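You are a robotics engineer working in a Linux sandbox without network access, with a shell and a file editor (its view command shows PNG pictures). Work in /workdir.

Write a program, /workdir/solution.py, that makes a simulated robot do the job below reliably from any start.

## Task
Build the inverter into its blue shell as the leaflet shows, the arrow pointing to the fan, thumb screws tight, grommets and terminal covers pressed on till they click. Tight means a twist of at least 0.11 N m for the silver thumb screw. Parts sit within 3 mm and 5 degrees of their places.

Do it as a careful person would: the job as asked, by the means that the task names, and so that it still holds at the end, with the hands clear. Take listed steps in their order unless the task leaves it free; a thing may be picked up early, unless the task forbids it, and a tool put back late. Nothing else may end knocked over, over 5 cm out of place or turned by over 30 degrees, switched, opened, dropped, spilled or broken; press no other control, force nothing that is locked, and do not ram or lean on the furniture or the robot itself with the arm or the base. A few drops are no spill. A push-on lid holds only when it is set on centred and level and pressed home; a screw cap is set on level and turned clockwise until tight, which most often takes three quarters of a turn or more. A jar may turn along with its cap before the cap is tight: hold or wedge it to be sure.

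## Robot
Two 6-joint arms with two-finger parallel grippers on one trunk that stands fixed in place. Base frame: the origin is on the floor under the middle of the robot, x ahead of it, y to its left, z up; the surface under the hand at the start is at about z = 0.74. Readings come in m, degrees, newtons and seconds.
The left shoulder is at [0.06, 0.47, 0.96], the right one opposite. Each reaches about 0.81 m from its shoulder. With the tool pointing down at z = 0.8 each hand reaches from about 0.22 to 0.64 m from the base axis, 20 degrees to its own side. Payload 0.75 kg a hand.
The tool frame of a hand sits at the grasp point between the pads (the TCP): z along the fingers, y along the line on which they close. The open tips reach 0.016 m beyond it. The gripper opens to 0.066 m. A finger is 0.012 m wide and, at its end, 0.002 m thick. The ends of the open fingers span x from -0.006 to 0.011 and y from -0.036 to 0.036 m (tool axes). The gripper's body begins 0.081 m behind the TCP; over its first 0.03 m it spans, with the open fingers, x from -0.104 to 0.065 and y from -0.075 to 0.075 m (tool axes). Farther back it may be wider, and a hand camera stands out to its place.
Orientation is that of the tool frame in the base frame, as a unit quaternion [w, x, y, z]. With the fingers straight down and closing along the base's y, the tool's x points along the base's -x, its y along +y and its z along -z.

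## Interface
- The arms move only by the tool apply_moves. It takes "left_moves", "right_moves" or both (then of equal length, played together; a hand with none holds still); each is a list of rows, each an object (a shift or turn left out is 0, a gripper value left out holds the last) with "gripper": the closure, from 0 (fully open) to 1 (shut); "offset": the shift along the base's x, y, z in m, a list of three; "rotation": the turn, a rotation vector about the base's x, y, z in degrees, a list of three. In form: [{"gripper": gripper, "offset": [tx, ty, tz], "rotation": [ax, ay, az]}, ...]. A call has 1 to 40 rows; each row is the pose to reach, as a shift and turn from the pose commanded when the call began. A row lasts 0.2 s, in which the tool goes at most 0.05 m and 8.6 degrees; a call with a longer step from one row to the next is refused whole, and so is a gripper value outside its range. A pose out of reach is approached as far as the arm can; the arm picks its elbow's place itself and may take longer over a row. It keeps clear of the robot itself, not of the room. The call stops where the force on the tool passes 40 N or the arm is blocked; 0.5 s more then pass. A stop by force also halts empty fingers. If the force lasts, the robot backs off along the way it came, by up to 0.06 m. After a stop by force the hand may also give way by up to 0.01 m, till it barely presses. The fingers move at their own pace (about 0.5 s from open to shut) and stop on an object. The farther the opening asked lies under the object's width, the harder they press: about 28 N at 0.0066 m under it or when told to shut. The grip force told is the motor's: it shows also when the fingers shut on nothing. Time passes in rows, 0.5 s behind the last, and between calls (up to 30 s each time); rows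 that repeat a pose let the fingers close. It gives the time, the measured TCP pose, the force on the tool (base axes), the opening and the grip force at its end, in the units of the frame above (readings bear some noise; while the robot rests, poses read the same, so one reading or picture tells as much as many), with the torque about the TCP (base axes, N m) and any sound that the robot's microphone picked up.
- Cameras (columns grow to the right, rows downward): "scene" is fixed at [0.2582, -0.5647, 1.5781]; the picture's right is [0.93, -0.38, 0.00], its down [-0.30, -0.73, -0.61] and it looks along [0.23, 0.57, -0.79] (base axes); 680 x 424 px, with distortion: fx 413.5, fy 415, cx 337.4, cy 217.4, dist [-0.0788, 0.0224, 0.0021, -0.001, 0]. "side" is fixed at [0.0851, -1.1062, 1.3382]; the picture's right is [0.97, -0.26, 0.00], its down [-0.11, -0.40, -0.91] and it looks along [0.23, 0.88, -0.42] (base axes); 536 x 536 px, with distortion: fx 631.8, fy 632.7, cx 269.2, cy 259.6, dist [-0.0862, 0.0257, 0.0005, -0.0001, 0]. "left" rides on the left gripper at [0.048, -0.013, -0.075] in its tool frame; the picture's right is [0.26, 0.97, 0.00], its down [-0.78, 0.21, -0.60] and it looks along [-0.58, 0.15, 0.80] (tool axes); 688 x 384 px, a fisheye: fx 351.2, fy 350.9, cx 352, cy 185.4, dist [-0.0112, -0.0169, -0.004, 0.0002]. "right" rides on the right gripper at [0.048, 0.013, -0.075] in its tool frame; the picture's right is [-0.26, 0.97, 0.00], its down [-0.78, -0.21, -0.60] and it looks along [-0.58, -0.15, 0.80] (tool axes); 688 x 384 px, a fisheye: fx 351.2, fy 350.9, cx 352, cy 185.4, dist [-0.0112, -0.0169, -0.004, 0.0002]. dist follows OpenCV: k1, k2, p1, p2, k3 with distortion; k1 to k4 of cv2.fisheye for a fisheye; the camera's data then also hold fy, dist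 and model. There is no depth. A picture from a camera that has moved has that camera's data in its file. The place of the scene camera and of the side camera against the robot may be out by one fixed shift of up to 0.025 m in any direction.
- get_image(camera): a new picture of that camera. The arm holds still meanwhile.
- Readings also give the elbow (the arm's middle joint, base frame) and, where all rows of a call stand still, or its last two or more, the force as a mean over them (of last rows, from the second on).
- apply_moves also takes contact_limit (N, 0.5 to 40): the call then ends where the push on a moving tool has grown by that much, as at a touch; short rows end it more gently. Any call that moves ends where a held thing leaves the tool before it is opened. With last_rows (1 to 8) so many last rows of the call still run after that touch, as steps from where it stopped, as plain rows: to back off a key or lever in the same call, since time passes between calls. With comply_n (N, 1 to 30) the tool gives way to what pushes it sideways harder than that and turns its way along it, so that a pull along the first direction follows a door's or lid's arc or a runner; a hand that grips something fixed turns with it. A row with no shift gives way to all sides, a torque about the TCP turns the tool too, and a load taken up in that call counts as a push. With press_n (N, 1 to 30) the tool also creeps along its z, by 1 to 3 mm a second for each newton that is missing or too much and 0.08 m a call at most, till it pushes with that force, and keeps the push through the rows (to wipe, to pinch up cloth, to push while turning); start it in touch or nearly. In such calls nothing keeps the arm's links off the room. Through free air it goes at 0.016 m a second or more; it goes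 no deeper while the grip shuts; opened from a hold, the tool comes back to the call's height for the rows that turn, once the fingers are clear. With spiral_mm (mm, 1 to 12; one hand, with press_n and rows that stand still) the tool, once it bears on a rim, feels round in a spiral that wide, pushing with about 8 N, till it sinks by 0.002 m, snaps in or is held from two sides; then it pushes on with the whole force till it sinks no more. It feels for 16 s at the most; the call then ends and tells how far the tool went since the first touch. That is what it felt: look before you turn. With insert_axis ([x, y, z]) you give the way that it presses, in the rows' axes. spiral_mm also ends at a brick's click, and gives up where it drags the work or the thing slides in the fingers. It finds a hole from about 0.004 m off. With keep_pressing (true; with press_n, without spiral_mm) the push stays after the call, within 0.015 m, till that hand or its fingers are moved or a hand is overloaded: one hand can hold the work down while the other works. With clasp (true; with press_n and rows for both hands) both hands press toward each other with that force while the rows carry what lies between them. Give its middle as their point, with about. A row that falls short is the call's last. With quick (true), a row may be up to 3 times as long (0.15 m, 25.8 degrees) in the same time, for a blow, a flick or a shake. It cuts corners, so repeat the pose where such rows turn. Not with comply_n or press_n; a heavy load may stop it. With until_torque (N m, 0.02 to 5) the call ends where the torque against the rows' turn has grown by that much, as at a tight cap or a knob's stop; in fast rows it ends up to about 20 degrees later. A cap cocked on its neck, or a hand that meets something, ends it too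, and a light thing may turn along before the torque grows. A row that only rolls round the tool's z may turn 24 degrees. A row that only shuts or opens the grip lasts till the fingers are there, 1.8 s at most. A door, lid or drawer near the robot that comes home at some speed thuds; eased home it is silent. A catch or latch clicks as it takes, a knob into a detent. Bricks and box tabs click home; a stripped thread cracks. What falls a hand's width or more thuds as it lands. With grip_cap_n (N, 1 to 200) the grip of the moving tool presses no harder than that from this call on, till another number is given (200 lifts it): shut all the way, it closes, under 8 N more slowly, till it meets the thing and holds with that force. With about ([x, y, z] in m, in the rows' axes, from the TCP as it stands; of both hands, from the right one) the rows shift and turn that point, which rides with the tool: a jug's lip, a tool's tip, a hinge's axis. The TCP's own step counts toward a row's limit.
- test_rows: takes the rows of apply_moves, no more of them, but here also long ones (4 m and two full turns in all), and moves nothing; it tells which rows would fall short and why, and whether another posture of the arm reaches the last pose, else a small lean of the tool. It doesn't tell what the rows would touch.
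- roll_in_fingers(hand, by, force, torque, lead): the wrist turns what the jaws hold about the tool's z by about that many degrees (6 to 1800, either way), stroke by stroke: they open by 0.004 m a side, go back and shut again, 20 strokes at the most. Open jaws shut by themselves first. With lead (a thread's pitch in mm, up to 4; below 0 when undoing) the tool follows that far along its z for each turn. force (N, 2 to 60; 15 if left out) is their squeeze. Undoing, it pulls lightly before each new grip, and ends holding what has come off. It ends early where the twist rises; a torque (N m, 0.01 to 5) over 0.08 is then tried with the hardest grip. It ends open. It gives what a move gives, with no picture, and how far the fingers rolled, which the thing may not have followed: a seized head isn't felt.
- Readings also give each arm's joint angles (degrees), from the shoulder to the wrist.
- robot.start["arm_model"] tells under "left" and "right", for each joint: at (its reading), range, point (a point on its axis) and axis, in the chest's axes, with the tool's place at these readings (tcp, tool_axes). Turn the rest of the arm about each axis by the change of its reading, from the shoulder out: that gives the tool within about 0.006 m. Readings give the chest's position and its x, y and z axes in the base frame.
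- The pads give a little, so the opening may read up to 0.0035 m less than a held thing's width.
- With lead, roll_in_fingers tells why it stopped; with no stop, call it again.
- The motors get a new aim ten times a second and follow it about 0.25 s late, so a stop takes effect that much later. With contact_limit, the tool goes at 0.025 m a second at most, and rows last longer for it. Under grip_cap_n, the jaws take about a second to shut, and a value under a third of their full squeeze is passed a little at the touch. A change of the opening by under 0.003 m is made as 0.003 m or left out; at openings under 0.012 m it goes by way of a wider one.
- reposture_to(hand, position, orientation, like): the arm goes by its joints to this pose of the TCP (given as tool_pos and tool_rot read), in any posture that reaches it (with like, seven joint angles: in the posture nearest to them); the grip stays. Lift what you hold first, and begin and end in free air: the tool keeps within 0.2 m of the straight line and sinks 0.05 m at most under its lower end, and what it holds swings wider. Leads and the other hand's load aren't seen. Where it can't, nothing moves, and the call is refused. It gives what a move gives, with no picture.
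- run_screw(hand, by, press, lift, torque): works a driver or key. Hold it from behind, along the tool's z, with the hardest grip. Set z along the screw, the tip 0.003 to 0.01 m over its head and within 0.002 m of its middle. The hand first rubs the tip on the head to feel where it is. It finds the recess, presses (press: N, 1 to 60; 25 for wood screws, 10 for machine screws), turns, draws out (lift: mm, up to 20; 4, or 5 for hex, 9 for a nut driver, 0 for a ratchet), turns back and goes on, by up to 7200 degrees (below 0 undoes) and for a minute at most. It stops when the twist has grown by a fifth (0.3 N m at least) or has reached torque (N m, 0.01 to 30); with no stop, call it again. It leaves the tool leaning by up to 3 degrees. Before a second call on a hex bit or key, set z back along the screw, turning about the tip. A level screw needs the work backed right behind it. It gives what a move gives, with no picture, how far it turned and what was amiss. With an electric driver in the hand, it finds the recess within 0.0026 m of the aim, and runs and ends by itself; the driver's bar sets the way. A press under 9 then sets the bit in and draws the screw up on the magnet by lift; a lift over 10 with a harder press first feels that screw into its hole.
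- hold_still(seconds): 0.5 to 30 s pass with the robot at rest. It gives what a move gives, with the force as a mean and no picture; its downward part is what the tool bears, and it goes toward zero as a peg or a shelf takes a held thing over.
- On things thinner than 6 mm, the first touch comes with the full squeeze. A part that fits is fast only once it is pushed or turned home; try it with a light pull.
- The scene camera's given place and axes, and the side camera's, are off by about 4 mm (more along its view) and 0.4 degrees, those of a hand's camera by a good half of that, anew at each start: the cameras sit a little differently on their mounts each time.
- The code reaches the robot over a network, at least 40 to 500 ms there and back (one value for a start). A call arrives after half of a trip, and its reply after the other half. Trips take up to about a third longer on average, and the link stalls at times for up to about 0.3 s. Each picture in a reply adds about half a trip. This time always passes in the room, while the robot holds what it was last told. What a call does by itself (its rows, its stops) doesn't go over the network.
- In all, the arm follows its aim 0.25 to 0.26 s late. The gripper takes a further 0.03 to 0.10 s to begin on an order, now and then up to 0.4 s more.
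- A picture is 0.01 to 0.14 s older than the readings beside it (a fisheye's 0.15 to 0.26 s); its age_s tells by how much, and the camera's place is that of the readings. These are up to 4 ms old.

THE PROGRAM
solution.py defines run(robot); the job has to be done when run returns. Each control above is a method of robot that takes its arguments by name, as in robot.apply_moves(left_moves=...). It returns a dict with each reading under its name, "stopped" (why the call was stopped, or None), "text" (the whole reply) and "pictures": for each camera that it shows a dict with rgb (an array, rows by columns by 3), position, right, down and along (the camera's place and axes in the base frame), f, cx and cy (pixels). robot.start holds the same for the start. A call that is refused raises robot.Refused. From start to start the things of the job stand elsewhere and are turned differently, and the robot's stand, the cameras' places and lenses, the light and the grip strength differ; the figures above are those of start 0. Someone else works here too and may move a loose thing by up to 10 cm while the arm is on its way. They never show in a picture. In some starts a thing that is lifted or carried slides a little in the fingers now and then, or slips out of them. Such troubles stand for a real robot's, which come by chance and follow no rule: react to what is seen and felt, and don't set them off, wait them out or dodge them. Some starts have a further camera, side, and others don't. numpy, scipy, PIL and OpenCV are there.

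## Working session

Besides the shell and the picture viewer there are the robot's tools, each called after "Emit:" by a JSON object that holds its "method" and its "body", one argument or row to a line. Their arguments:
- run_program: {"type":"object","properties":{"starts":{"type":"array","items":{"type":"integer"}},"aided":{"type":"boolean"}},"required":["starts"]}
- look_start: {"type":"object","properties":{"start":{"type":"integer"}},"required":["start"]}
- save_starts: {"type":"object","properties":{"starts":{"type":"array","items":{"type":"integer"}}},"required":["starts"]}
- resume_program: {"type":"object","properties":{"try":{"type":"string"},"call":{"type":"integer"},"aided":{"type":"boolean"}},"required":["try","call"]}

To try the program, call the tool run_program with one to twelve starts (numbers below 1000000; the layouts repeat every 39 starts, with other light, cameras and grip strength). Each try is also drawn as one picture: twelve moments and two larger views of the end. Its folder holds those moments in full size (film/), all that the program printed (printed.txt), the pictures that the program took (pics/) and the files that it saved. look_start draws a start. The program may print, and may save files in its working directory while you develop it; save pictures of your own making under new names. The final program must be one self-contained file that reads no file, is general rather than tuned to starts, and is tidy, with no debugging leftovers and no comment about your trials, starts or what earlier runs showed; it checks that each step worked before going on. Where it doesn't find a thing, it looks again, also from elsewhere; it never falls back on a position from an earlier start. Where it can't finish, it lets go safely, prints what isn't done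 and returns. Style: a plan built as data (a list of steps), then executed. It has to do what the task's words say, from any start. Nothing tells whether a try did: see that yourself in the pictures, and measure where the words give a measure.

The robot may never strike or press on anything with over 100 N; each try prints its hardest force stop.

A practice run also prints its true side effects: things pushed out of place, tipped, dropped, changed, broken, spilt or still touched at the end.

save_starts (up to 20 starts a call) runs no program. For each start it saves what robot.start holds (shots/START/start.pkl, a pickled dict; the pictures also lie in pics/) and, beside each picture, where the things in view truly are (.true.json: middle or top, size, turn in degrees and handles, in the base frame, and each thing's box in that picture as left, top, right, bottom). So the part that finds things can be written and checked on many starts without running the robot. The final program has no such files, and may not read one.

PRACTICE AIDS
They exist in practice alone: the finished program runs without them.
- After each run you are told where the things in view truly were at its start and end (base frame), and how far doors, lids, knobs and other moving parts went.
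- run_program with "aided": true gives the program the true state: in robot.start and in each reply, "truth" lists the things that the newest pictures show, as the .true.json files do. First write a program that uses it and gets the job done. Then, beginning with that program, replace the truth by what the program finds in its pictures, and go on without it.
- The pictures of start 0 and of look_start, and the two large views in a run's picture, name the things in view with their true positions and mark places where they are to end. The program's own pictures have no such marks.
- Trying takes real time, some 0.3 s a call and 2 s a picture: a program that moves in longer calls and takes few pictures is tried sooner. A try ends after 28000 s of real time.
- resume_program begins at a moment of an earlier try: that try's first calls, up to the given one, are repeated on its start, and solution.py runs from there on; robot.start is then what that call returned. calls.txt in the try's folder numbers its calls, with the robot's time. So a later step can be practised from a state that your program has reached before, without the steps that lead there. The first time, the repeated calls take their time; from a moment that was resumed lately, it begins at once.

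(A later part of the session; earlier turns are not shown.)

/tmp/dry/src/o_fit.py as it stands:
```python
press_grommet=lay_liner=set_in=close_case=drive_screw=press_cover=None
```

```bash
cd /workdir && cat src/n_skill.py src/o_fit.py
```

```text
# ---------------------------------------------------------------- picking up and putting down

TIPS = pose(PINCH) @ turn(X, 180)
SHORT = 0.0025  # how far above an entry a part is lined up


def sight(cell, arm, thing):
    """Observe a thing that ought to be in view, and give it up for lost if it is not."""
    view = cell.observe(arm, thing)
    glinting = thing.kind is SCREW and thing.rest is SCREW.rests[0] and Chart(thing.pose[:3, 3], 0.005, MM).share([view], "silver").mean() > 0.5
    if not (glinting or set(cell.riders(thing)) & set(view.fits)):
        thing.lose()
        raise Trouble("the %s is not where it was" % thing.name)


def close_in(cell, leg):
    """Bring the open fingers round a thing and shut them."""
    arm, thing, grasp = leg.arm, leg.thing, leg.grasp
    thing.respin(inv(thing.pose) @ leg.pick if thing.kind.sides > 1 else np.eye(4))

    def goal(short):
        return thing.pose @ grasp.T @ shift(z=-short)

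    planned = goal(0)
    cell.travel(arm, goal(0.04), grasp.opening)
    for short, pace in ((0.015, 0.025), (0, 0.006)):
        sight(cell, arm, thing)
        if max(np.divide(gap_between(planned, goal(0)), (0.012, 14))) > 1:
            raise Trouble("the %s lies otherwise than it seemed" % thing.name)
        arm.glide(goal(short), pace=pace, free=short > 0)
    arm.settle(goal(0) @ TIPS, TIPS, (1.0, 1.0, 0.6 if grasp.width < 2 or thing.kind is PAD else 0.8, 1.5, 1.5, 1.5), tries=8)
    arm.grip(0)
    if not holds(arm, grasp):
        arm.grip(grasp.opening)
        arm.draw_back(0.04)
        thing.loosen(thing.play())
        raise Trouble("the fingers did not shut on the %s as they should" % thing.name)


def holds(arm, grasp):
    return min(grasp.width - 2, 0.85 * grasp.width - 1) < arm.gap < grasp.width + 1.2 if grasp.width else arm.gap > 2


def pick(cell, leg):
    """Take hold of a thing and lift it."""
    arm, thing, pinch = leg.arm, leg.thing, leg.grasp.T @ pose(PINCH)
    close_in(cell, leg)
    slid = twist(inv(thing.pose @ pinch) @ arm.tool.pose @ pose(PINCH)) * (1, 0, 1, 0, 1, 0)
    held = pose(PINCH) @ inv(untwist(slid)) @ inv(pinch)
    thing.put(arm.tool, held, carried(inv(held) @ pose(PINCH), doubt([1.2, 0.4, 1.2], [1.5, 3, 1.5])))
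    arm.load, arm.leg, arm.busy = thing, leg, True
    arm.glide(pose(thing.kind.rise * Z if thing.rest else 0.03 * thing.pose[:3, 2]) @ arm.tool.pose, pace=0.012, free=False)
    if thing.kind.small:
        arm.draw_back(0.02)
    check_load(cell, arm)


def check_load(cell, arm, *doubted):
    """Observe, and make sure that the hand still holds its part. A thin one does not show in the fingers' gap."""
    thing, grasp = arm.load, arm.leg.grasp
    seen = thing in cell.observe(arm, *doubted).fits
    if not holds(arm, grasp) or (not seen and 0 < grasp.width < 2):
        arm.unload()
        thing.lose()
        raise Trouble("the %s has left the fingers" % thing.name)


class Berth:
    """A held part and the place that it is going to."""

    def __init__(self, cell, leg):
        self.cell, self.arm, self.thing, self.site, self.lean = cell, leg.arm, leg.thing, leg.site, np.eye(4)
        self.host, self.entry, self.place, self.opening = leg.site.host, leg.site.entry, leg.place, leg.grasp.opening
        self.clicked = False

    @property
    def lead(self):
        return self.thing.T @ self.entry.lead

    @property
    def axis(self):
        return (self.host.pose @ self.place)[:3, 2]

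    @property
    def off(self):
        """The part's twist from its place."""
        return twist(inv(self.host.pose @ self.place @ self.lean) @ self.thing.pose)

    def goal(self, height):
        """The tool's pose with the part that far out of its place."""
        return self.host.pose @ self.place @ shift(z=height) @ self.lean @ inv(self.thing.T)

    def look(self):
        check_load(self.cell, self.arm, self.cell.one(LOWER))

    def approach(self):
        self.cell.travel(self.arm, self.goal(self.entry.heights[0] + self.entry.hover))
        self.look()

    def enter(self, height):
        """Line the part up over a height at which it may catch, and take it a little way past."""
        arm = self.arm
        arm.glide(self.goal(height + 0.006), pace=0.012, free=height == self.entry.heights[0])
        for _ in range(1 + (self.site.entry is not FLAT_ENTRY)):
            self.look()
            arm.settle(self.goal(height) @ self.lead, self.lead, self.entry.slack, SHORT)
        arm.advance(self.lead, min(SHORT + 0.003, self.off[2] + 0.001))

    def sink(self, depth):
        """Ease the part down to a height. Tells whether it got there."""
        for height in np.linspace(self.off[2], depth, 2 + int(abs(self.off[2] - depth) / 0.009))[1:]:
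            self.arm.glide(self.goal(height), pace=0.003, free=False)
            if self.off[2] > max(height, 0) + 0.004:
                return False
        self.look()
        return self.off[2] < max(depth, 0) + 0.002

    def back_out(self):
        self.arm.glide(self.goal(self.entry.heights[0] + 0.012), pace=0.006, free=False)

    def insert(self, depth=-0.001):
        self.approach()
        for _ in range(5):
            for height in self.entry.heights:
                self.enter(height)
            if self.sink(depth):
                return
            self.back_out()
        raise Trouble("the %s does not go in" % self.thing.name)

    def release(self, opening=None):
        """Open the fingers, and take the part to stay where it is, or to drop flat if it leans."""
        arm, thing, rest = self.arm, self.thing, self.site.rest
        arm.relax()
        arm.grip(opening or self.opening)
        arm.unload()
        if rest:
            thing.lie(self.host.pose @ self.place, rest, *((3, 5) if self.host is self.cell.bench else (1, 1)))
        elif thing.kind.small:
            thing.put(self.host, self.place @ shift(z=max(self.off[2], 0)), doubt([0.3, 0.3, 2], [2, 2, 0]))
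        else:
            thing.put(self.host, self.place @ untwist(self.off * (1, 1, 1, 0, 0, 1) * (self.lean[2, 2] == 1)), doubt(1, 1))
        thing.rest, thing.seat, self.lean = rest, self.site.seat, np.eye(4)
        self.cell.one(LOWER).loosen(self.cell.one(LOWER).leeway([0.7, 0.7, 0], [0, 0, 0.4]))

    def let_go(self, opening=None):
        self.release(opening)
        self.arm.draw_back(0.035)

    def seen(self):
        """Whether the part shows where it was let go, from here or else from another side."""
        cell, thing = self.cell, self.thing
        view = cell.observe(self.arm, thing)
        return thing in view.fits or thing in cell.look_at(thing.middle, 0.14 + 0.8 * thing.shape.radius, thing, unlike=view).fits

    def confirm(self):
        if not self.seen():
            self.thing.lose()
            raise Trouble("the %s is not to be seen in its place" % self.thing.name)

    @property
    def home(self):
        """Whether the part is believed to sit in its place."""
        if self.thing.kind.small:
            return abs(self.off[2]) < 0.0013
        return norm(self.off[:3]) < 0.0022 and np.degrees(norm(self.off[3:])) < 4


def anchored(leg):
    """The leg with its place told in the frame of the site's host, so that it follows what is learnt of the host."""
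    return leg._replace(place=inv(leg.site.host.pose) @ leg.place)


def shift_part(cell, leg):
    """Carry a part to a site where it rests."""
    leg = anchored(leg)
    pick(cell, leg)
    berth = Berth(cell, leg)
    berth.insert()
    berth.let_go()
    if leg.site.rest.lying or not berth.seen():
        leg.thing.lose()
        seek(cell, leg.thing)


def fetch(cell, step):
    """Get a part for a step into the hand that can build it in, by way of other sites if need be. Returns the last leg."""
    parts, host = loose(cell, step.kind), cell.one(step.host)
    for _ in range(5):
        sites = resting_sites(cell, parts)
        goals = [Site(host.pose @ (seat if host.kind is LOWER else inv(host.seat) @ seat), np.inf, host, step.entry, None, seat) for seat in free_seats(cell, step)]
        _, legs = Relay(cell, parts, sites + goals, step.steepest).way(np.r_[np.full(len(sites), np.inf), np.zeros(len(goals))])
        if not legs:
            if not (step.kind.small and any(set_aside(cell, part, cell.one(LOWER).pose[None], True) for part in parts)):
                break
        elif len(legs) == 1:
            leg = anchored(legs[0])
            pick(cell, leg)
            return leg
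        else:
            shift_part(cell, legs[0])
            parts = [legs[0].thing]
    raise Trouble("there is no way to bring the %s" % step.kind.name)


def set_aside(cell, thing, sweep, rough=False):
    """Take a small part out of the way of the case, best to where both hands reach it. Tells whether there was a way."""
    sites = [site for site in resting_sites(cell, [thing]) if not rough or site.rest.lying]
    if not sites or rough and not (thing.rest and thing.rest.lying):
        return False
    relay, points = Relay(cell, [thing], sites, rough=rough), np.array([site.T[:3, 3] for site in sites])
    reach = np.minimum(np.minimum.reduceat(relay.cost.min(axis=2), relay.first)[1:], 3).sum(axis=1) / 2
    prices = np.where([site.host is cell.bench for site in sites], 3 + reach + under(points, sweep, 0.07).any(axis=0), 0)
    _, legs = relay.way(np.where(in_the_way(cell, points, sweep).any(axis=0), np.inf, relay.fees[1:] + prices))
    if legs:
        shift_part(cell, legs[0])
    return bool(legs) or not rough and set_aside(cell, thing, sweep, True)


def slide(cell, move):
    """Drag the case along the bench."""
    arm, case = move.leg.arm, move.leg.thing
    close_in(cell, move.leg)
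    try:
        for stop in [*move.sweep[3:-2:3], move.leg.place, move.leg.place]:
            if max(np.divide(gap_between(case.pose, stop), (0.005, 4))) > 1:
                hold = inv(case.pose) @ arm.tool.pose
                pull = arm.yielding(3.5 * unit((stop @ hold - arm.tool.pose)[:3, 3]), PINCH)
                arm.play([aim + pull for aim in arm.aims_for(arm.line(stop @ hold, 0.012))[:-1]])
                arm.relax()
                case.lie(levelled(arm.tool.pose @ inv(hold)), case.rest, 3, 3)
                cell.observe(arm, case)
    finally:
        arm.grip(move.leg.grasp.opening)
        case.loosen(case.leeway([1.5, 1.5, 0], [0, 0, 1]))
        arm.draw_back(0.05)
    sight(cell, arm, case)


def stand_case(cell, stances, steps):
    """Move the case, as far as that helps, to where the hands reach what comes next. Small parts are kept clear of it."""
    stuck = []
    for _ in range(20):
        move = stances.move(steps, stuck)
        sweep = move.sweep if move else cell.one(LOWER).pose[None]
        later = [t for t in cell.things if t.kind.small and t.seat is None and (move or t.kind is not steps[0].kind)]
        blocking = [t for t in later if t not in stuck and in_the_way(cell, t.middle[None], sweep).any()]
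        if blocking:
            stuck += [] if set_aside(cell, blocking[0], sweep) else blocking[:1]
        elif move is None:
            return
        elif move.leg.site.entry:
            shift_part(cell, move.leg)
        else:
            slide(cell, move)


# ---------------------------------------------------------------- building parts in

LINER_LEAN = shift(y=-0.034) @ turn(X, 6) @ shift(y=0.034)  # leaves room for a finger between the liner and the wall
GRIP_PUSH, POKE_PUSH = 25, 50  # N, as asked for; a part slips in the fingers beyond the first
DEEP_TWIRL = turn(X, 180) @ shift(z=-0.0105)  # the tool's pose on a screw's seat, the fingertips just clear of the lid
HEAD = shift(z=0.01) @ turn(X, 180)
STROKE, LAST_STROKE = 280, 28  # degrees
RISING, TIGHT = 0.095, 0.125  # N m, as read


def set_in(berth):
    berth.insert()
    berth.let_go()


def check_fit(berth):
    """A part that does not sit right counts as loose again."""
    berth.confirm()
    if not berth.home:
        berth.thing.seat = None
        raise Trouble("the %s does not sit right" % berth.thing.name)


def lay_liner(berth):
    berth.lean = LINER_LEAN
    berth.insert()
    berth.let_go(5)


def check_liner(berth):
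    berth.thing.watched = False


def check_lid(berth):
    check_fit(berth)
    for thing in berth.cell.riders(berth.cell.one(BOARD)):
        thing.watched = False


# ---- push fits

@contextmanager
def steadied(berth, T, gap):
    """Have the other hand hold the case by its fins if a push from the tool pose T would slide it. Yields how to brace it."""
    cell, helper, case = berth.cell, berth.arm.partner, berth.cell.one(LOWER)
    if berth.axis[2] > 0.9:
        yield lambda force: None
        return
    scenery = cell.scenery() + [(shape, T) for shape, _ in hand(gap)]
    costs = reach_costs(cell, FIN_GRASPS, case.pose)[cell.arms.index(helper)] + [crowding(g, case.pose, scenery) for g in FIN_GRASPS]
    if np.isinf(costs.min()):
        raise Trouble("the %s hand cannot hold the case" % helper.side)
    grasp = FIN_GRASPS[costs.argmin()]
    close_in(cell, Leg(case, helper, grasp, case.pose, None, None))
    try:
        hold = helper.lead(helper.q, 0)
        yield lambda force: helper.play([hold + helper.yielding(0.8 * force * berth.axis - min(force, 10) * Z, PINCH)] * 2)
    finally:
        helper.relax()
        helper.grip(grasp.opening)
        helper.draw_back(0.04)


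def press(berth, home, point, most, brace, highest=np.inf):
    """Push a point of the tool towards where it is in the pose `home`, harder and harder, until the part clicks.

    Tells whether it got below the height `highest`; if a light push does not do that, no harder one is tried.
    """
    arm, axis = berth.arm, berth.axis

    def height():
        return axis @ (apply(arm.tool.pose, point) - apply(home, point))

    def push(force):
        arm.play([arm.lead(arm.reach(pose(height() * axis) @ home), 0) + arm.yielding(-force * axis, point)] * 3)

    arm.clicked = arm.partner.clicked = False
    with suppress(Stopped):
        for force in (8, *range(15, most + 1, 5)):
            brace(force)
            push(force)
            entered = height() < highest
            if arm.clicked or arm.partner.clicked or (force > 8 and not entered) or norm(arm.force) > 35:
                break
        for share in (0.5, 0):
            push(share * force)
            brace(share * force)
    berth.clicked = arm.clicked or arm.partner.clicked
    return berth.clicked or height() < highest


def push_on(berth):
    """Line a part up, and push it on as far as the grip can."""
    mouth = berth.entry.heights[0]
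    berth.approach()
    with steadied(berth, berth.goal(0), berth.opening) as brace:
        for _ in range(4):
            berth.enter(mouth)
            berth.arm.glide(berth.goal(0.005), pace=0.002, free=False)
            if press(berth, berth.goal(0), berth.lead[:3, 3], GRIP_PUSH, brace, mouth - MM):
                berth.release()
                break
            berth.back_out()
        else:
            raise Trouble("the %s does not go in" % berth.thing.name)
    berth.arm.draw_back(0.035)


def poke(berth):
    """Press on a part's end with the shut fingertips."""
    cell, thing = berth.cell, berth.thing
    places, ways = thing.kind.alike(berth.place), thing.kind.pokes
    costs = reach_costs(cell, ways, berth.host.pose @ places)
    costs[:, 1 - cell.arms.index(berth.arm)] += 1 if berth.axis[2] > 0.9 else np.inf
    for k, side, way in np.argwhere(costs < costs.min() + 3):
        costs[k, side, way] += crowding(ways[way], berth.host.pose @ places[k], cell.scenery([thing]), 0.02 * berth.axis)
    k, side, way = np.unravel_index(costs.argmin(), costs.shape)
    arm, home = cell.arms[side], places[k] @ ways[way].T
    spot = inv(ways[way].T) @ shift(z=thing.kind.shape.high[2])

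    def goal(short):
        return pose((berth.off[2] + short) * berth.axis) @ berth.host.pose @ home

    berth.arm, arm.busy = arm, True
    cell.travel(arm, goal(0.012) @ shift(z=-0.02), 0)
    with steadied(berth, goal(0), 0) as brace:
        sight(cell, arm, thing)
        arm.glide(goal(0.006), pace=0.012)
        cell.observe(arm, thing)
        arm.settle(goal(0) @ spot, spot, (1, 1, 1.2, 3, 3, 9), SHORT, tries=5)
        arm.advance(spot, SHORT + MM)
        press(berth, berth.host.pose @ home, spot[:3, 3], POKE_PUSH, brace)
        arm.glide(pose(0.015 * berth.axis) @ arm.tool.pose, pace=0.006, free=False)
    thing.loosen(doubt([0, 0, 4], 0))
    arm.unload()
    arm.draw_back(0.03)
    arm.grip(30)


def press_home(berth):
    """A part is home once it has clicked, or if the hardest push has left it in its place."""
    if not berth.clicked:
        poke(berth)
    if berth.clicked:
        berth.thing.put(berth.host, berth.place, doubt(0.3, [1, 1, 0]))
    berth.confirm()
    if not (berth.clicked or berth.home):
        raise Trouble("the %s has not clicked" % berth.thing.name)


# ---- screws

def wind(arm, angle, press, limit):
    """Turn what the fingers hold clockwise, pressing down, until the twist passes a limit. Returns the highest twist."""
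    start, most = arm.lead(arm.q, 0) + arm.yielding(-press * Z, PINCH), 0.0
    arm.play([start] * 2)
    for turned in np.linspace(0, angle, 8)[1:]:
        arm.play([start + arm.clockwise * turned] * 2)
        most = max(most, arm.moment[2])
        if most > limit:
            break
    return most


def take_head(berth, angle):
    """Wind the open hand back for a stroke, centre it on the screw and shut it."""
    arm = berth.arm
    arm.steer(spaced(arm, [arm.q, np.r_[arm.q[:5], -arm.chain.sense * angle / 2]]), free=False)
    if berth.thing not in berth.cell.observe(arm, berth.thing).fits:
        raise Trouble("the thumb screw is not to be seen in its hole")
    seat = berth.host.pose @ berth.place @ shift(*berth.off[:2])
    goal = seat @ turn(Z, heading((inv(seat) @ arm.tool.pose)[:3, 0])) @ DEEP_TWIRL
    arm.settle(goal @ HEAD, HEAD, (0.6, 0.6, 0.6, 1.2, 1.2, 10), tries=6)
    arm.grip(0)
    if not holds(arm, TWIRL):
        raise Trouble("the fingers did not shut on the thumb screw")


def start_screw(berth):
    """Put a screw into its post and give it a first turn."""
    arm = berth.arm
    berth.place = berth.place @ turn(Z, STROKE / 2 + arm.chain.sense * arm.reach(berth.goal(0))[5])
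    berth.insert(0.0045)
    wind(arm, STROKE, 6, RISING)
    berth.release()


def tighten(berth):
    """Turn a screw, stroke by stroke, until it has stood a firm twist several times running."""
    arm, firm = berth.arm, 0
    over = berth.host.pose @ berth.place @ turn(Z, -STROKE / 2) @ DEEP_TWIRL
    if gap_between(over, arm.tool.pose)[0] > 0.012:
        berth.cell.travel(arm, over @ shift(z=-0.035), TWIRL.opening)
        sight(berth.cell, arm, berth.thing)
        arm.glide(berth.host.pose @ berth.place @ turn(Z, -STROKE / 2) @ DEEP_TWIRL @ shift(z=-0.003), pace=0.006)
    try:
        for _ in range(30):
            angle, limit = (LAST_STROKE, np.inf) if firm else (STROKE, RISING)
            take_head(berth, angle)
            with suppress(Stopped):
                firm = firm + 1 if wind(arm, angle, 2, limit) > min(limit, TIGHT) else 0
            arm.relax()
            arm.grip(TWIRL.opening)
            if firm > 3:
                break
    finally:
        arm.grip(TWIRL.opening)
        arm.draw_back(0.035)
    berth.confirm()
    if firm <= 3 or not berth.home:
        raise Trouble("the thumb screw is not tight")
```

```bash
cd /workdir && cat src/e_parts.py src/f_arm.py src/g_world.py
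```

```text
# ---------------------------------------------------------------- the hand (tool frame, mm)

FINGER_TRAVEL = 66.0


def finger(side, gap, drawn=True):
    corners = [(9, 0, 16), (-0.9, 0, 16), (9, 1.8, 16), (-0.9, 1.8, 16),
               (20, 4.9, -40), (-19.7, 4.9, -40), (21.6, 21, -40), (-5, 21, -40)]
    return Solid([(x, side * (gap / 2 + y), z) for x, y, z in corners], "black", crease=179, drawn=drawn)


def knuckle(side, gap):
    y = side * (gap / 2 + np.array([6.0, 25.0]))
    root = [(x, side * (gap / 2 + b), z) for x, b, z in
            [(20, 4.9, -38), (-19.5, 4.7, -38), (21.6, 20.6, -38), (-5, 21, -38),
             (23, 6, -55), (-26, 6, -55), (23, 27, -55), (-8, 27, -55),
             (24, 7, -81), (-26, 8, -81), (24, 33, -81), (-8, 33, -81)]]
    return [Solid(root, "black", drawn=False),
            lathe((23, 0, -54), [(y[0], 8.5), (y[1], 9.8)], "black", axis=1, sides=12, drawn=False)]


@cache
def fingers(gap):
    """The two fingers at an opening in mm."""
    return Shape([finger(1, gap), finger(-1, gap)] + knuckle(1, gap) + knuckle(-1, gap), 1.0)


HAND_BODY = Shape([box((-35, 35), (-80, 80), (-115, -76), "black"), box((25, 70), (-30, 30), (-105, -65), "black"),
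                   box((-110, -30), (-30, 30), (-145, -88), "black"), box((-48, 48), (-45, 45), (-245, -115), "black")], 5.0)
DECK = Shape([box((-100, 189), (-700, 700), (768, 830), "black")]
             + [lathe((60, y, 0), [(830, 110), (905, 110), (1000, 70)], "black", sides=8) for y in (470, -470)], 10.0)


# ---------------------------------------------------------------- the parts (own frames, mm)

CORNERS = list(itertools.product((1, -1), repeat=2))


def lower_shell():
    """Origin under the middle; the arrow lies on the flange at -y and points to -x."""
    solids = [box((-118, 118), (-46, 46), (0, 2), "blue"), box((-48.1, 8.3), (-68.1, -51.8), (8.5, 8.6), "yellow")]
    for a in (1, -1):
        solids += [box((-118, 118), (a * 43, a * 46), (0, 29.6), "blue"), box((-95, 95), (a * 46, a * 72), (0, 8.5), "blue"),
                   box((-85, 85), (a * 36.2, a * 43), (0, 4.9), "blue"), box((a * 85, a * 87.7), (-43, 43), (0, 10.1), "blue")]
    for a, b in CORNERS:
        solids += [lathe((a * 101, b * 37.5, 0), [(2, 4.27), (58.8, 4.27)], "any", sides=12),
                   lathe((a * 101, b * 37.5, 0), [(58.8, 4.27), (59, 4.27)], "brass", sides=12),
                   lathe((a * 101, b * 37.5, 0), [(59, 2.0), (59.1, 2.0)], "any", sides=12),
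                   lathe((a * 70, b * 61, 0), [(8.5, 4.0), (8.6, 4.0)], "any", sides=12),
                   box((a * 115.5, a * 118), (b * 39.9, b * 43), (0, 29.6), "blue"),
                   box((a * 107.7, a * 110.3), (b * 39.9, b * 43), (0, 29.6), "blue")]
    return Shape(solids, 2.0)


def upper_shell():
    solids = [box((-118, 118), (-46, 46), (28.9, 30.9), "blue")]
    solids += [box((-118, 118), (a * 43, a * 46), (0, 28.9), "blue") for a in (1, -1)]
    solids += [box((-73, 73), (y - 0.8, y + 0.8), (30.9, 42), "blue") for y in (-20, -12, -4, 4, 12, 20)]
    solids += [lathe((a * 101, b * 37.5, 0), [(30.9, 2.6), (31, 2.6)], "any", sides=12) for a, b in CORNERS]
    return Shape(solids, 2.0)


def fan_end():
    """Origin in the middle of the plate's lower edge; +y is inward, the red terminal at +x."""
    solids = [box((-42.5, 42.5), (-1, 1), (0, 55), "black"), box((-19.4, 19.4), (1, 14.4), (5, 42.3), "black"),
              lathe((0, 0, 22), [(-2.2, 18), (-1, 18)], "any", axis=1, sides=12, drawn=False)]
    for x, paint in ((27.1, "red"), (-27.1, "black")):
        solids += [lathe((x, 0, 42), [(-1, 7.1), (-22.5, 6.8), (-24, 5.3)], paint, axis=1, sides=16, crease=60),
                   lathe((x, 0, 42), [(1, 4.3), (8.8, 4.3)], "brass", axis=1, sides=8, crease=60)]
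    return Shape(solids, 1.5)


def outlet_end():
    """Origin in the middle of the plate's lower edge; +y is inward."""
    return Shape([box((-42.5, 42.5), (-1, 1), (0, 55), "black"), box((-33.1, 20.1), (-5.5, -1), (2.7, 49.1), "black"),
                  box((-30.8, -9.4), (1, 18.6), (5.3, 45.9), "black"), box((-3.7, 17.6), (1, 18.6), (5.3, 45.9), "black"),
                  box((22.6, 30), (-4.4, -1), (28.5, 45.4), "red"), box((22.1, 30.5), (1, 5.9), (28.5, 45.4), "black")], 1.5)


def circuit_board():
    """Origin on the bench under the middle; the heat sink is at -x, +y."""
    solids = [box((-84, 84), (-41.1, 41.1), (1.5, 3.1), "green"), box((-54.9, 10.9), (18.85, 40.8), (27.3, 47.5), "white"),
              box((-54.9, 10.9), (18.85, 22), (3.1, 27.3), "white", drawn=False),
              box((-44.4, -0.7), (-10.3, 4), (47.1, 47.4), "yellow"), box((-44.1, -1), (-10.3, 4), (3.1, 47.1), "black", drawn=False),
              box((-44.4, -44.1), (-10.3, 4), (7, 47.4), "yellow"), box((-1, -0.7), (-10.3, 4), (7, 47.4), "yellow"),
              box((-35.4, -9.7), (-17.3, 12), (10, 39.4), "any", drawn=False), box((16, 74), (-41, -36), (3.1, 22), "any", drawn=False),
              lathe((74.5, -15.7, 21.9), [(-7.4, 14.2), (-3.4, 18.2), (3.4, 18.2), (7.4, 14.2)], "copper", axis=0, sides=14, crease=90),
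              box((55.7, 78.9), (5, 13.8), (3.1, 23.4), "red")]
    for x, y, radius, top in ((4, -31.1, 7, 38.3), (-66.3, -17.5, 5.7, 29.5), (-66.3, -0.2, 5.7, 29.5)):
        solids += [lathe((x, y, 0), [(3.1, radius + 0.6), (top - 0.1, radius + 0.6)], "black", sides=12, drawn=False),
                   lathe((x, y, 0), [(top - 0.1, radius), (top, radius)], "white", sides=12)]
    return Shape(solids, 2.0)


def liner():
    return Shape([box((-83.5, 83.5), (-34, 34), (0, 1), "pale")]
                 + [box((-83.5, 83.5), (a * 33.2, a * 34), (1, 4), "pale") for a in (1, -1)], 2.0)


def pad():
    return Shape([box((-30, 30), (-10, 10), (-1.5, 1.5), "pink")], 1.5)


def grommet():
    """Origin in the middle of the head, the peg along -z. So it is with the screw and the covers."""
    return Shape([lathe((0, 0, 0), [(-4.3, 7.5), (4.3, 7.5)], "black"), lathe((0, 0, 0), [(-12.7, 3.6), (-4.3, 3.6)], "black", sides=12),
                  lathe((0, 0, 0), [(4.3, 3.05), (4.5, 3.05)], "brass", sides=16)], 1.0)


def screw():
    return Shape([lathe((0, 0, 0), [(-4.5, 7.4), (4.5, 7.4)], "silver"), lathe((0, 0, 0), [(-7.5, 3.5), (-4.5, 3.5)], "silver", sides=12),
                  lathe((0, 0, 0), [(-17.5, 1.5), (-7.5, 1.5)], "silver", sides=12)], 0.7)


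def cover(paint):
    return Shape([lathe((0, 0, 0), [(-9.5, 9.4), (9.5, 9.4)], paint)], 1.0)


# ---------------------------------------------------------------- what else is on the bench

def strip():
    """The wooden strip along x, with four small holes and four large ones."""
    return Shape([box((-136, 136), (-13, 13), (0, 14), "wood")]
                 + [lathe((x, 0, 0), [(14, r), (14.1, r)], "any", sides=12) for x, r in STRIP_HOLES], 3.0)


STRIP_HOLES = [(x, 4.5 if x > 0 else 2.5) for x in range(-119, 120, 34)]


def rack():
    """The rack in which the two ends stand, along x, at y = 37.5 and -37.5."""
    return Shape([box((-48, 48), (-67, 67), (0, 3), "wood")]
                 + [box((a * 40.5, a * 46), (b * 32.5, b * 42.5), (3, 16), "wood") for a, b in CORNERS], 3.0)


def stand():
    """The stand of the liner (at y = -35) and the pad (at y = 50)."""
    return Shape([box((-50, 50), (-70, 70), (0, 3), "wood"), box((-44, 44), (-55, -15), (3, 15), "wood", drawn=False)]
                 + [box((a * 12, a * 20), (44, 56), (3, 16), "wood") for a in (1, -1)], 3.0)


def leaflet():
    """The room that the leaflet takes up. Origin in the middle of its foot; it leans back towards +x."""
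    return Shape([Solid([(x, y, z) for x, z in ((-10, 0), (140, 270), (200, 0)) for y in (-232, 232)], "any")], 8.0)


# ---------------------------------------------------------------- how things may rest and be held

Rest = namedtuple("Rest", "T lying turns rise lean")  # turns: yaws worth trying; rise, lean: doubt in mm, degrees
Grasp = namedtuple("Grasp", "T width opening cost")  # T: the tool's pose on the part; width (0: unknown), opening in mm
PINCH = np.array([4, 0, 16]) * MM  # the middle of the fingertips' ends, in the tool frame
TILTS = (0, 15, -15, 30, -30)


@dataclass(eq=False)
class Kind:
    """A sort of thing. It is put down in its first rest; a match counts from the score `sure`, a fit from the cover `least`.

    It looks the same from `sides` sides about its z, and with `faces` = 2 also upside down.
    `marks` (some places, their half width, their paint) tell one end from the other where the outline does not.
    """
    name: str
    shape: Shape
    rests: list
    sure: float
    grasps: list = ()
    count: int = 1
    sides: int = 1
    faces: int = 1
    marks: tuple = None
    pokes: list = ()
    least: float = 0.4

    @property
    def small(self):
        return self.shape.radius < 0.02

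    @property
    def rise(self):
        """How far it is lifted straight up before it may go another way."""
        return 0.014 if self.small else 0.028

    @cached_property
    def rough_grasps(self):
        """Grasps across a round thing that lies on its side, in any direction. They are only good for putting it elsewhere."""
        grasps = []
        for angle in range(0, 360, 15):
            closing = turn(Z, angle)[:3, 0]
            centre = 0 if abs(closing[1]) < 0.75 else -self.shape.middle[2] / MM
            grasps += pinches((0, centre, 0), (closing,), 0, 5, (0, 25, -25, 42, -42, 55, -55), self.shape.radius * 1.7 / MM + abs(centre) + 2, 0, True)
        return [g._replace(T=turn(X, -90) @ g.T) for g in grasps]

    def alike(self, T, lying=False):
        """The poses in which it looks as it does in T. A round thing that lies is held by its level diameter only."""
        return np.vstack([spins(T @ turn(X, 180 * k), 2 if lying and self.small else self.sides) for k in range(self.faces)])


def resting(tip, height, turns, rise=0.3, lean=0.15):
    return Rest(shift(z=height * MM) @ turn(X, tip), tip > 30, turns, rise, lean)


def pinches(point, closings, width, depth, tilts=TILTS, spare=12, cost=0.0, shallow=False):
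    """Grasps of a spot `width` mm across, at tilts about the closing line, the fingertips `depth` mm past the spot.

    With `shallow`, no corner of a tilted fingertip goes deeper than that.
    """
    grasps = []
    for y, tilt in itertools.product(closings, tilts):
        past = (depth - 5 * abs(np.sin(np.radians(tilt)))) / np.cos(np.radians(tilt)) if shallow else depth
        T = pose(np.array(point) * MM, np.c_[np.cross(y, -Z), y, -Z]) @ turn(Y, tilt) @ pose(past * MM * Z - PINCH)
        grasps.append(Grasp(T, width, min(width + spare, FINGER_TRAVEL), cost))
    return grasps


def pokes(top, tilts):
    """Poses in which the shut fingertips bear on the middle of a round part's end, `top` mm up its z."""
    ways = [turn(X, 180) @ turn(axis, tilt) for tilt in tilts for axis in (X, Y) if (axis is Y or 0 < tilt <= 60)]
    return [Grasp(shift(z=top * MM) @ R @ pose(np.sign(R[2, :3].round(3)) * (5, 1.8, 0) * MM - PINCH), 0, 0, 0) for R in ways]


def plate_pinches(y, width, height):
    return pinches((0, y, height), (Y, -Y), width, 0, (0, 10, -10, 20, -20, 30, -30, 40, -40), 14)


def wall_pinches(x, y, cost):
    return pinches((x, y, 29.6), (Y, -Y), 3, 17, cost=cost)


TWIRL = Grasp(turn(X, 180) @ shift(z=-0.0135), 14.8, 28, 0)  # a thumb screw from above, on the axis of the wrist
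LOWER = Kind("lower shell", lower_shell(), [resting(0, 0, 44)], 0.35,
             wall_pinches(0, 44.5, 0) + wall_pinches(0, -44.5, 0) + wall_pinches(-27, -44.5, 0.3) + wall_pinches(36, 44.5, 0.5),
             marks=([(-20, -60, 8.6)], 14, "yellow"))
UPPER = Kind("upper shell", upper_shell(), [resting(0, 0, 44)], 0.35, pinches((0, 0, 42), (Y,), 41.6, 8, spare=14), sides=2)
BOARD = Kind("circuit board", circuit_board(), [resting(0, 0, 36)], 0.1, pinches((-22.5, -3.2, 47.4), (X, -X), 43.7, 17), least=0.25)
LINER = Kind("liner", liner(), [resting(0, 0, 36), resting(0, 16, 36, 1, 0.5)], 0.4,
             [g for x in (0, -30, 30) for g in pinches((x, 33.6, 4), (Y, -Y), 0.8, 2.3, (0, 15, -15), 11, abs(x) / 60, True)], sides=2)
PAD = Kind("thermal pad", pad(),
           [resting(0, 1.5, 24, 3, 6), resting(0, 17.5, 24, 2, 3), resting(45, 11, 24, 3, 12), resting(80, 13, 24, 3, 12)], 0.25,
           pinches((0, 0, 1.5), (Y,), 20, 2.6, shallow=True)
           + pinches((0, 0, 0), (X,), 60, 1.2, TILTS + (45, -45), cost=1.0, shallow=True), sides=2, faces=2)
FAN = Kind("fan end", fan_end(), [resting(0, 3, 24, 1, 2)], 0.35, plate_pinches(6.1, 16.6, 30))
OUTLET = Kind("outlet end", outlet_end(), [resting(0, 3, 24, 1, 2)], 0.3, plate_pinches(6.55, 24.1, 32))
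GROMMET = Kind("grommet", grommet(), [resting(0, 12.7, 1, 2.5, 1), resting(80, 7.5, 16, 1.5, 15)], 0.3,
               pinches((0, 0, 0), (X,), 15, 3, TILTS + (45, -45, 60, -60, 80, -80, 110, -110), 10), count=4, sides=24,
               pokes=pokes(4.3, (0, 20, -20, 35, -35)))
SCREW = Kind("thumb screw", screw(), [resting(90, 7.4, 24, 0.3, 1), resting(0, 21, 1, 0.7, 4)], 0.42,
             pinches((0, 0, 0), (X,), 14.8, 3, (35, -35, 45, -45, 55, -55, 70, -70, 90, -90, 110, -110, 125, -125, 140, -140), 10) + [TWIRL],
             count=4, sides=24, least=0.3)
RED_COVER, BLACK_COVER = (Kind(paint + " cover", cover(paint), [resting(0, 9.5, 1), resting(90, 9.4, 12)], 0.4,
                               pinches((0, 0, 1), (X,), 18.8, 3, (0, 20, -20, 35, -35, 45, -45, 55, -55, 80, -80)), sides=24,
                               pokes=pokes(9.5, (20, -20, 40, -40, 60, -60)))
                          for paint in ("red", "black"))
STRIP = Kind("strip", strip(), [resting(0, 0, 72)], 0.3, marks=([(x, 0, 14) for x, _ in STRIP_HOLES[:4]], 5, "wood"))
RACK = Kind("rack", rack(), [resting(0, 0, 36)], 0.1)
STAND = Kind("stand", stand(), [resting(0, 0, 36)], 0.1)


# ---------------------------------------------------------------- the arms

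UPPER_ARM, FOREARM, WRIST = np.hypot(0.3, 0.06), 0.3, 0.2
CROOK = np.degrees(np.arctan2(0.06, 0.3))
JOINT_RANGE = np.array([[-60, -90, 14, -150, 8, -163], [120, 66, 165, 150, 118, 163]])
POINTING_DOWN = turn(Y, 180)


class Chain:
    """The geometry of one arm. Joints are in degrees: waist, shoulder, elbow, forearm roll, pitch, roll."""

    def __init__(self, side):
        self.sense = 1 if side == "right" else -1
        self.shoulder = np.array([0.06, -0.47 * self.sense, 0.96])

    def links(self, q):
        """The frames just after each joint, and last the tool's."""
        frames = [pose(self.shoulder) @ turn(Z, self.sense * q[0])]
        for length, axis, angle in ((0, Y, q[1] + CROOK), (UPPER_ARM, Y, q[2] - CROOK), (FOREARM, Z, self.sense * q[3]),
                                    (0, Y, q[4]), (0, Z, self.sense * q[5]), (WRIST, Z, 0)):
            frames.append(frames[-1] @ shift(z=length) @ turn(axis, angle))
        return frames

    def forward(self, q):
        return self.links(q)[-1]

    def jacobian(self, q):
        """The tool's shift (m) and turn (radians) in base axes for each degree of each joint."""
        *frames, tool = self.links(q)
        axes = np.array([T[:3, 1] if k in (1, 2, 4) else self.sense * T[:3, 2] for k, T in enumerate(frames)])
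        arms = tool[:3, 3] - np.array([T[:3, 3] for T in frames])
        return np.radians(np.c_[np.cross(axes, arms), axes].T)

    def inverse(self, T):
        """The joints for a pose, or for each of many; NaN where it is out of reach."""
        x, y, z = np.moveaxis(T[..., :3, 3] - WRIST * T[..., :3, 2] - self.shoulder, -1, 0)
        span = np.sqrt(x * x + y * y + z * z)
        span = np.where((span > 0.1) & (span < UPPER_ARM + FOREARM), span, np.nan)
        waist = np.arctan2(y, x)
        lean = np.arctan2(np.hypot(x, y), z) - np.arccos((UPPER_ARM ** 2 + span ** 2 - FOREARM ** 2) / (2 * UPPER_ARM * span))
        bend = np.pi - np.arccos((UPPER_ARM ** 2 + FOREARM ** 2 - span ** 2) / (2 * UPPER_ARM * FOREARM))
        rx, ry, rz = np.moveaxis(T[..., :3, :3], (-2, -1), (0, 1))
        rx, ry = np.cos(waist) * rx + np.sin(waist) * ry, np.cos(waist) * ry - np.sin(waist) * rx
        rx, rz = np.cos(lean + bend) * rx - np.sin(lean + bend) * rz, np.cos(lean + bend) * rz + np.sin(lean + bend) * rx
        q = np.degrees(np.stack([self.sense * waist, lean, bend, self.sense * np.arctan2(ry[2], rx[2]),
                                 np.arccos(np.clip(rz[2], -1, 1)), self.sense * np.arctan2(rz[1], -rz[0])], -1))
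        q += (0, -CROOK, CROOK, 0, 0, 0)
        return np.where(((q >= JOINT_RANGE[0]) & (q <= JOINT_RANGE[1])).all(axis=-1, keepdims=True), q, np.nan)


def lag(chain, q):
    """By how many degrees weight leaves each joint off its aim, and by how many friction holds it back."""
    _, shoulder, elbow, wrist, _, _, tool = (np.hypot(*(T[:2, 3] - chain.shoulder[:2])) for T in chain.links(q))
    upper, fore, hand = elbow - shoulder, wrist - elbow, tool - wrist
    return (np.array([0, 0.27 + 3.15 * upper + 2.25 * fore + 0.6 * hand, 1.3 * fore - 0.1, 0, 0, 0]),
            np.array([0.19, 0.6 + 1.7 * upper + 0.95 * fore + 0.6 * hand, 0.38 + 0.35 * fore, 0.29, 0.32, 0.27]))


# ---------------------------------------------------------------- what is known of where things are

class Belief:
    """The joint covariance of the errors of all frames (an extended Kalman filter)."""

    def __init__(self):
        self.frames, self.P = [], np.zeros((0, 0))

    def learn(self, slope, before, change, after):
        """Take in that a twist with this slope and the covariance `before` was found to be `change`, within `after`."""
        gain = self.P @ slope.T @ np.linalg.inv(before)
        self.P = self.P - gain @ (before - after) @ gain.T
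        self.P = (self.P + self.P.T) / 2
        for frame, step in zip(self.frames, (gain @ change).reshape(-1, 6)):
            frame.correct(step)


class Frame:
    """An uncertain pose `T` in a parent frame, or in the base frame. Its error is a twist in its own axes."""

    def __init__(self, belief, parent, T, spread):
        self.belief, self.parent, self.T = belief, parent, T
        self.slot = slice(len(belief.P), len(belief.P) + 6)
        belief.frames.append(self)
        belief.P = block_diag(belief.P, spread)

    @property
    def pose(self):
        return self.parent.pose @ self.T if self.parent else self.T

    def slope(self, against=None):
        """How the errors of all frames show in this one's pose, or in its pose against another frame."""
        H = adjoint(inv(self.T)) @ self.parent.slope() if self.parent else np.zeros((6, len(self.belief.P)))
        H[:, self.slot] += np.eye(6)
        return H - adjoint(inv(self.pose) @ against.pose) @ against.slope() if against else H

    def spread(self, against=None):
        H = self.slope(against)
        return H @ self.belief.P @ H.T

    def correct(self, step):
        self.T = self.T @ untwist(step)

    def loosen(self, spread, kept=1.0):
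        """Let the frame have moved by `spread`, keeping only a share of its earlier error."""
        P = self.belief.P
        P[self.slot] *= kept
        P[:, self.slot] *= kept
        P[self.slot, self.slot] += spread

    def put(self, parent, T, spread):
        self.parent, self.T = parent, T
        self.loosen(spread, 0.0)

    def attach(self, parent):
        """From now on ride with another frame."""
        A = np.eye(len(self.belief.P))
        A[self.slot] = self.slope(parent)
        self.belief.P = A @ self.belief.P @ A.T
        self.T = inv(parent.pose) @ self.pose if parent else self.pose
        self.parent = parent


class Joints(Frame):
    """The tool's pose by the joints' readings `q`, each of which is off by an unknown `offset`."""

    def __init__(self, belief, chain, q):
        super().__init__(belief, None, None, np.diag(np.array([1.0, 0.5, 0.7, 2.5, 1.2, 2.5]) ** 2))
        self.chain, self.q, self.offset = chain, q, np.zeros(6)

    @property
    def pose(self):
        return self.chain.forward(self.q + self.offset)

    def slope(self, against=None):
        H = np.zeros((6, len(self.belief.P)))
        H[:, self.slot] = adjoint(pose(R=self.pose[:3, :3].T)) @ self.chain.jacobian(self.q + self.offset)
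        return H

    def correct(self, step):
        self.offset = self.offset + step


class Thing(Frame):
    """`rest` tells how a thing lies while it is loose, `seat` where in the case it has been built in."""

    def __init__(self, belief, kind):
        super().__init__(belief, None, shift(z=-1), doubt(0, 0))
        self.kind, self.shape, self.name = kind, kind.shape, kind.name
        self.rest = self.seat = self.last_seen = None
        self.watched = True

    @property
    def lost(self):
        return self.rest is None and self.parent is None

    @property
    def middle(self):
        return apply(self.pose, self.shape.middle)

    def leeway(self, mm, degrees):
        """A covariance in the thing's own axes from spreads along and about the base's axes."""
        spread = carried(pose(R=self.pose[:3, :3].T), doubt(mm, degrees))
        if self.kind.small:
            spread[5], spread[:, 5] = 0, 0
        return spread

    def play(self):
        """How far a touch may have shifted the thing."""
        if self.parent:
            return self.leeway(1.5, 2)
        return self.leeway([6, 6, 0], [0, 0, 10 if self.kind.small else 3])

    def lie(self, T, rest, mm, degrees):
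        """Take the thing to rest about here, give or take a shift on the bench and a turn about the vertical."""
        self.parent, self.T, self.rest = None, T, rest
        self.loosen(self.leeway([mm, mm, rest.rise], [rest.lean, rest.lean, degrees]), 0.0)

    def lose(self):
        self.last_seen, self.rest, self.seat = self.middle, None, None
        self.put(None, shift(z=-1), doubt(0, 0))

    def respin(self, S):
        """Turn the thing's frame by a turn under which it looks the same."""
        P, A = self.belief.P, adjoint(inv(S))
        P[self.slot] = A @ P[self.slot]
        P[:, self.slot] = P[:, self.slot] @ A.T
        self.T = self.T @ S


def measure(view, frame, shape, hidden_by=(), least=0.4, floor=doubt(0.15, 0.12), jolt=None):
    """Fit a shape where its frame is believed to be, and learn from the fit if that is a good one.

    `jolt` is a covariance by which the frame may have moved unnoticed. Returns the fit, and whether it was believed.
    """
    view.T = view.frame.pose
    guess, slope = frame.pose, frame.slope(view.frame)
    spread = slope @ frame.belief.P @ slope.T + floor
    points = shape.corners[::max(1, len(shape.corners) // 24)]

    def fit_within(spread):
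        sway = np.sqrt([np.trace(carried(shift(*-p), spread)[:3, :3]) for p in points])
        pixels = np.median(sway * view.f[0] / np.linalg.norm(apply(guess, points) - view.T[:3, 3], axis=1))
        return fit_shape(view, shape, guess, spread, [r for r in (40, 28, 20, 14, 10) if r < 2.5 * pixels] + [6, 4, 2, 2], hidden_by)

    def surprise(fit):
        change = twist(inv(guess) @ fit.T)
        return change @ np.linalg.solve(spread, change)

    fit = fit_within(spread)
    if jolt is not None and (fit.cover < 0.85 or surprise(fit) > 14):
        other = fit_within(spread + jolt)
        if other.cover > max(least, fit.cover + (-0.03 if surprise(fit) > 14 else 0.08)) and other.seen > 0.7 * fit.seen:
            frame.loosen(jolt)
            fit, spread = other, spread + jolt
    believed = fit.cover >= least and fit.seen >= 12 and surprise(fit) < 30
    if believed:
        frame.belief.learn(slope, spread, twist(inv(guess) @ fit.T), fit.spread)
        view.T = view.frame.pose
    return fit, believed
```

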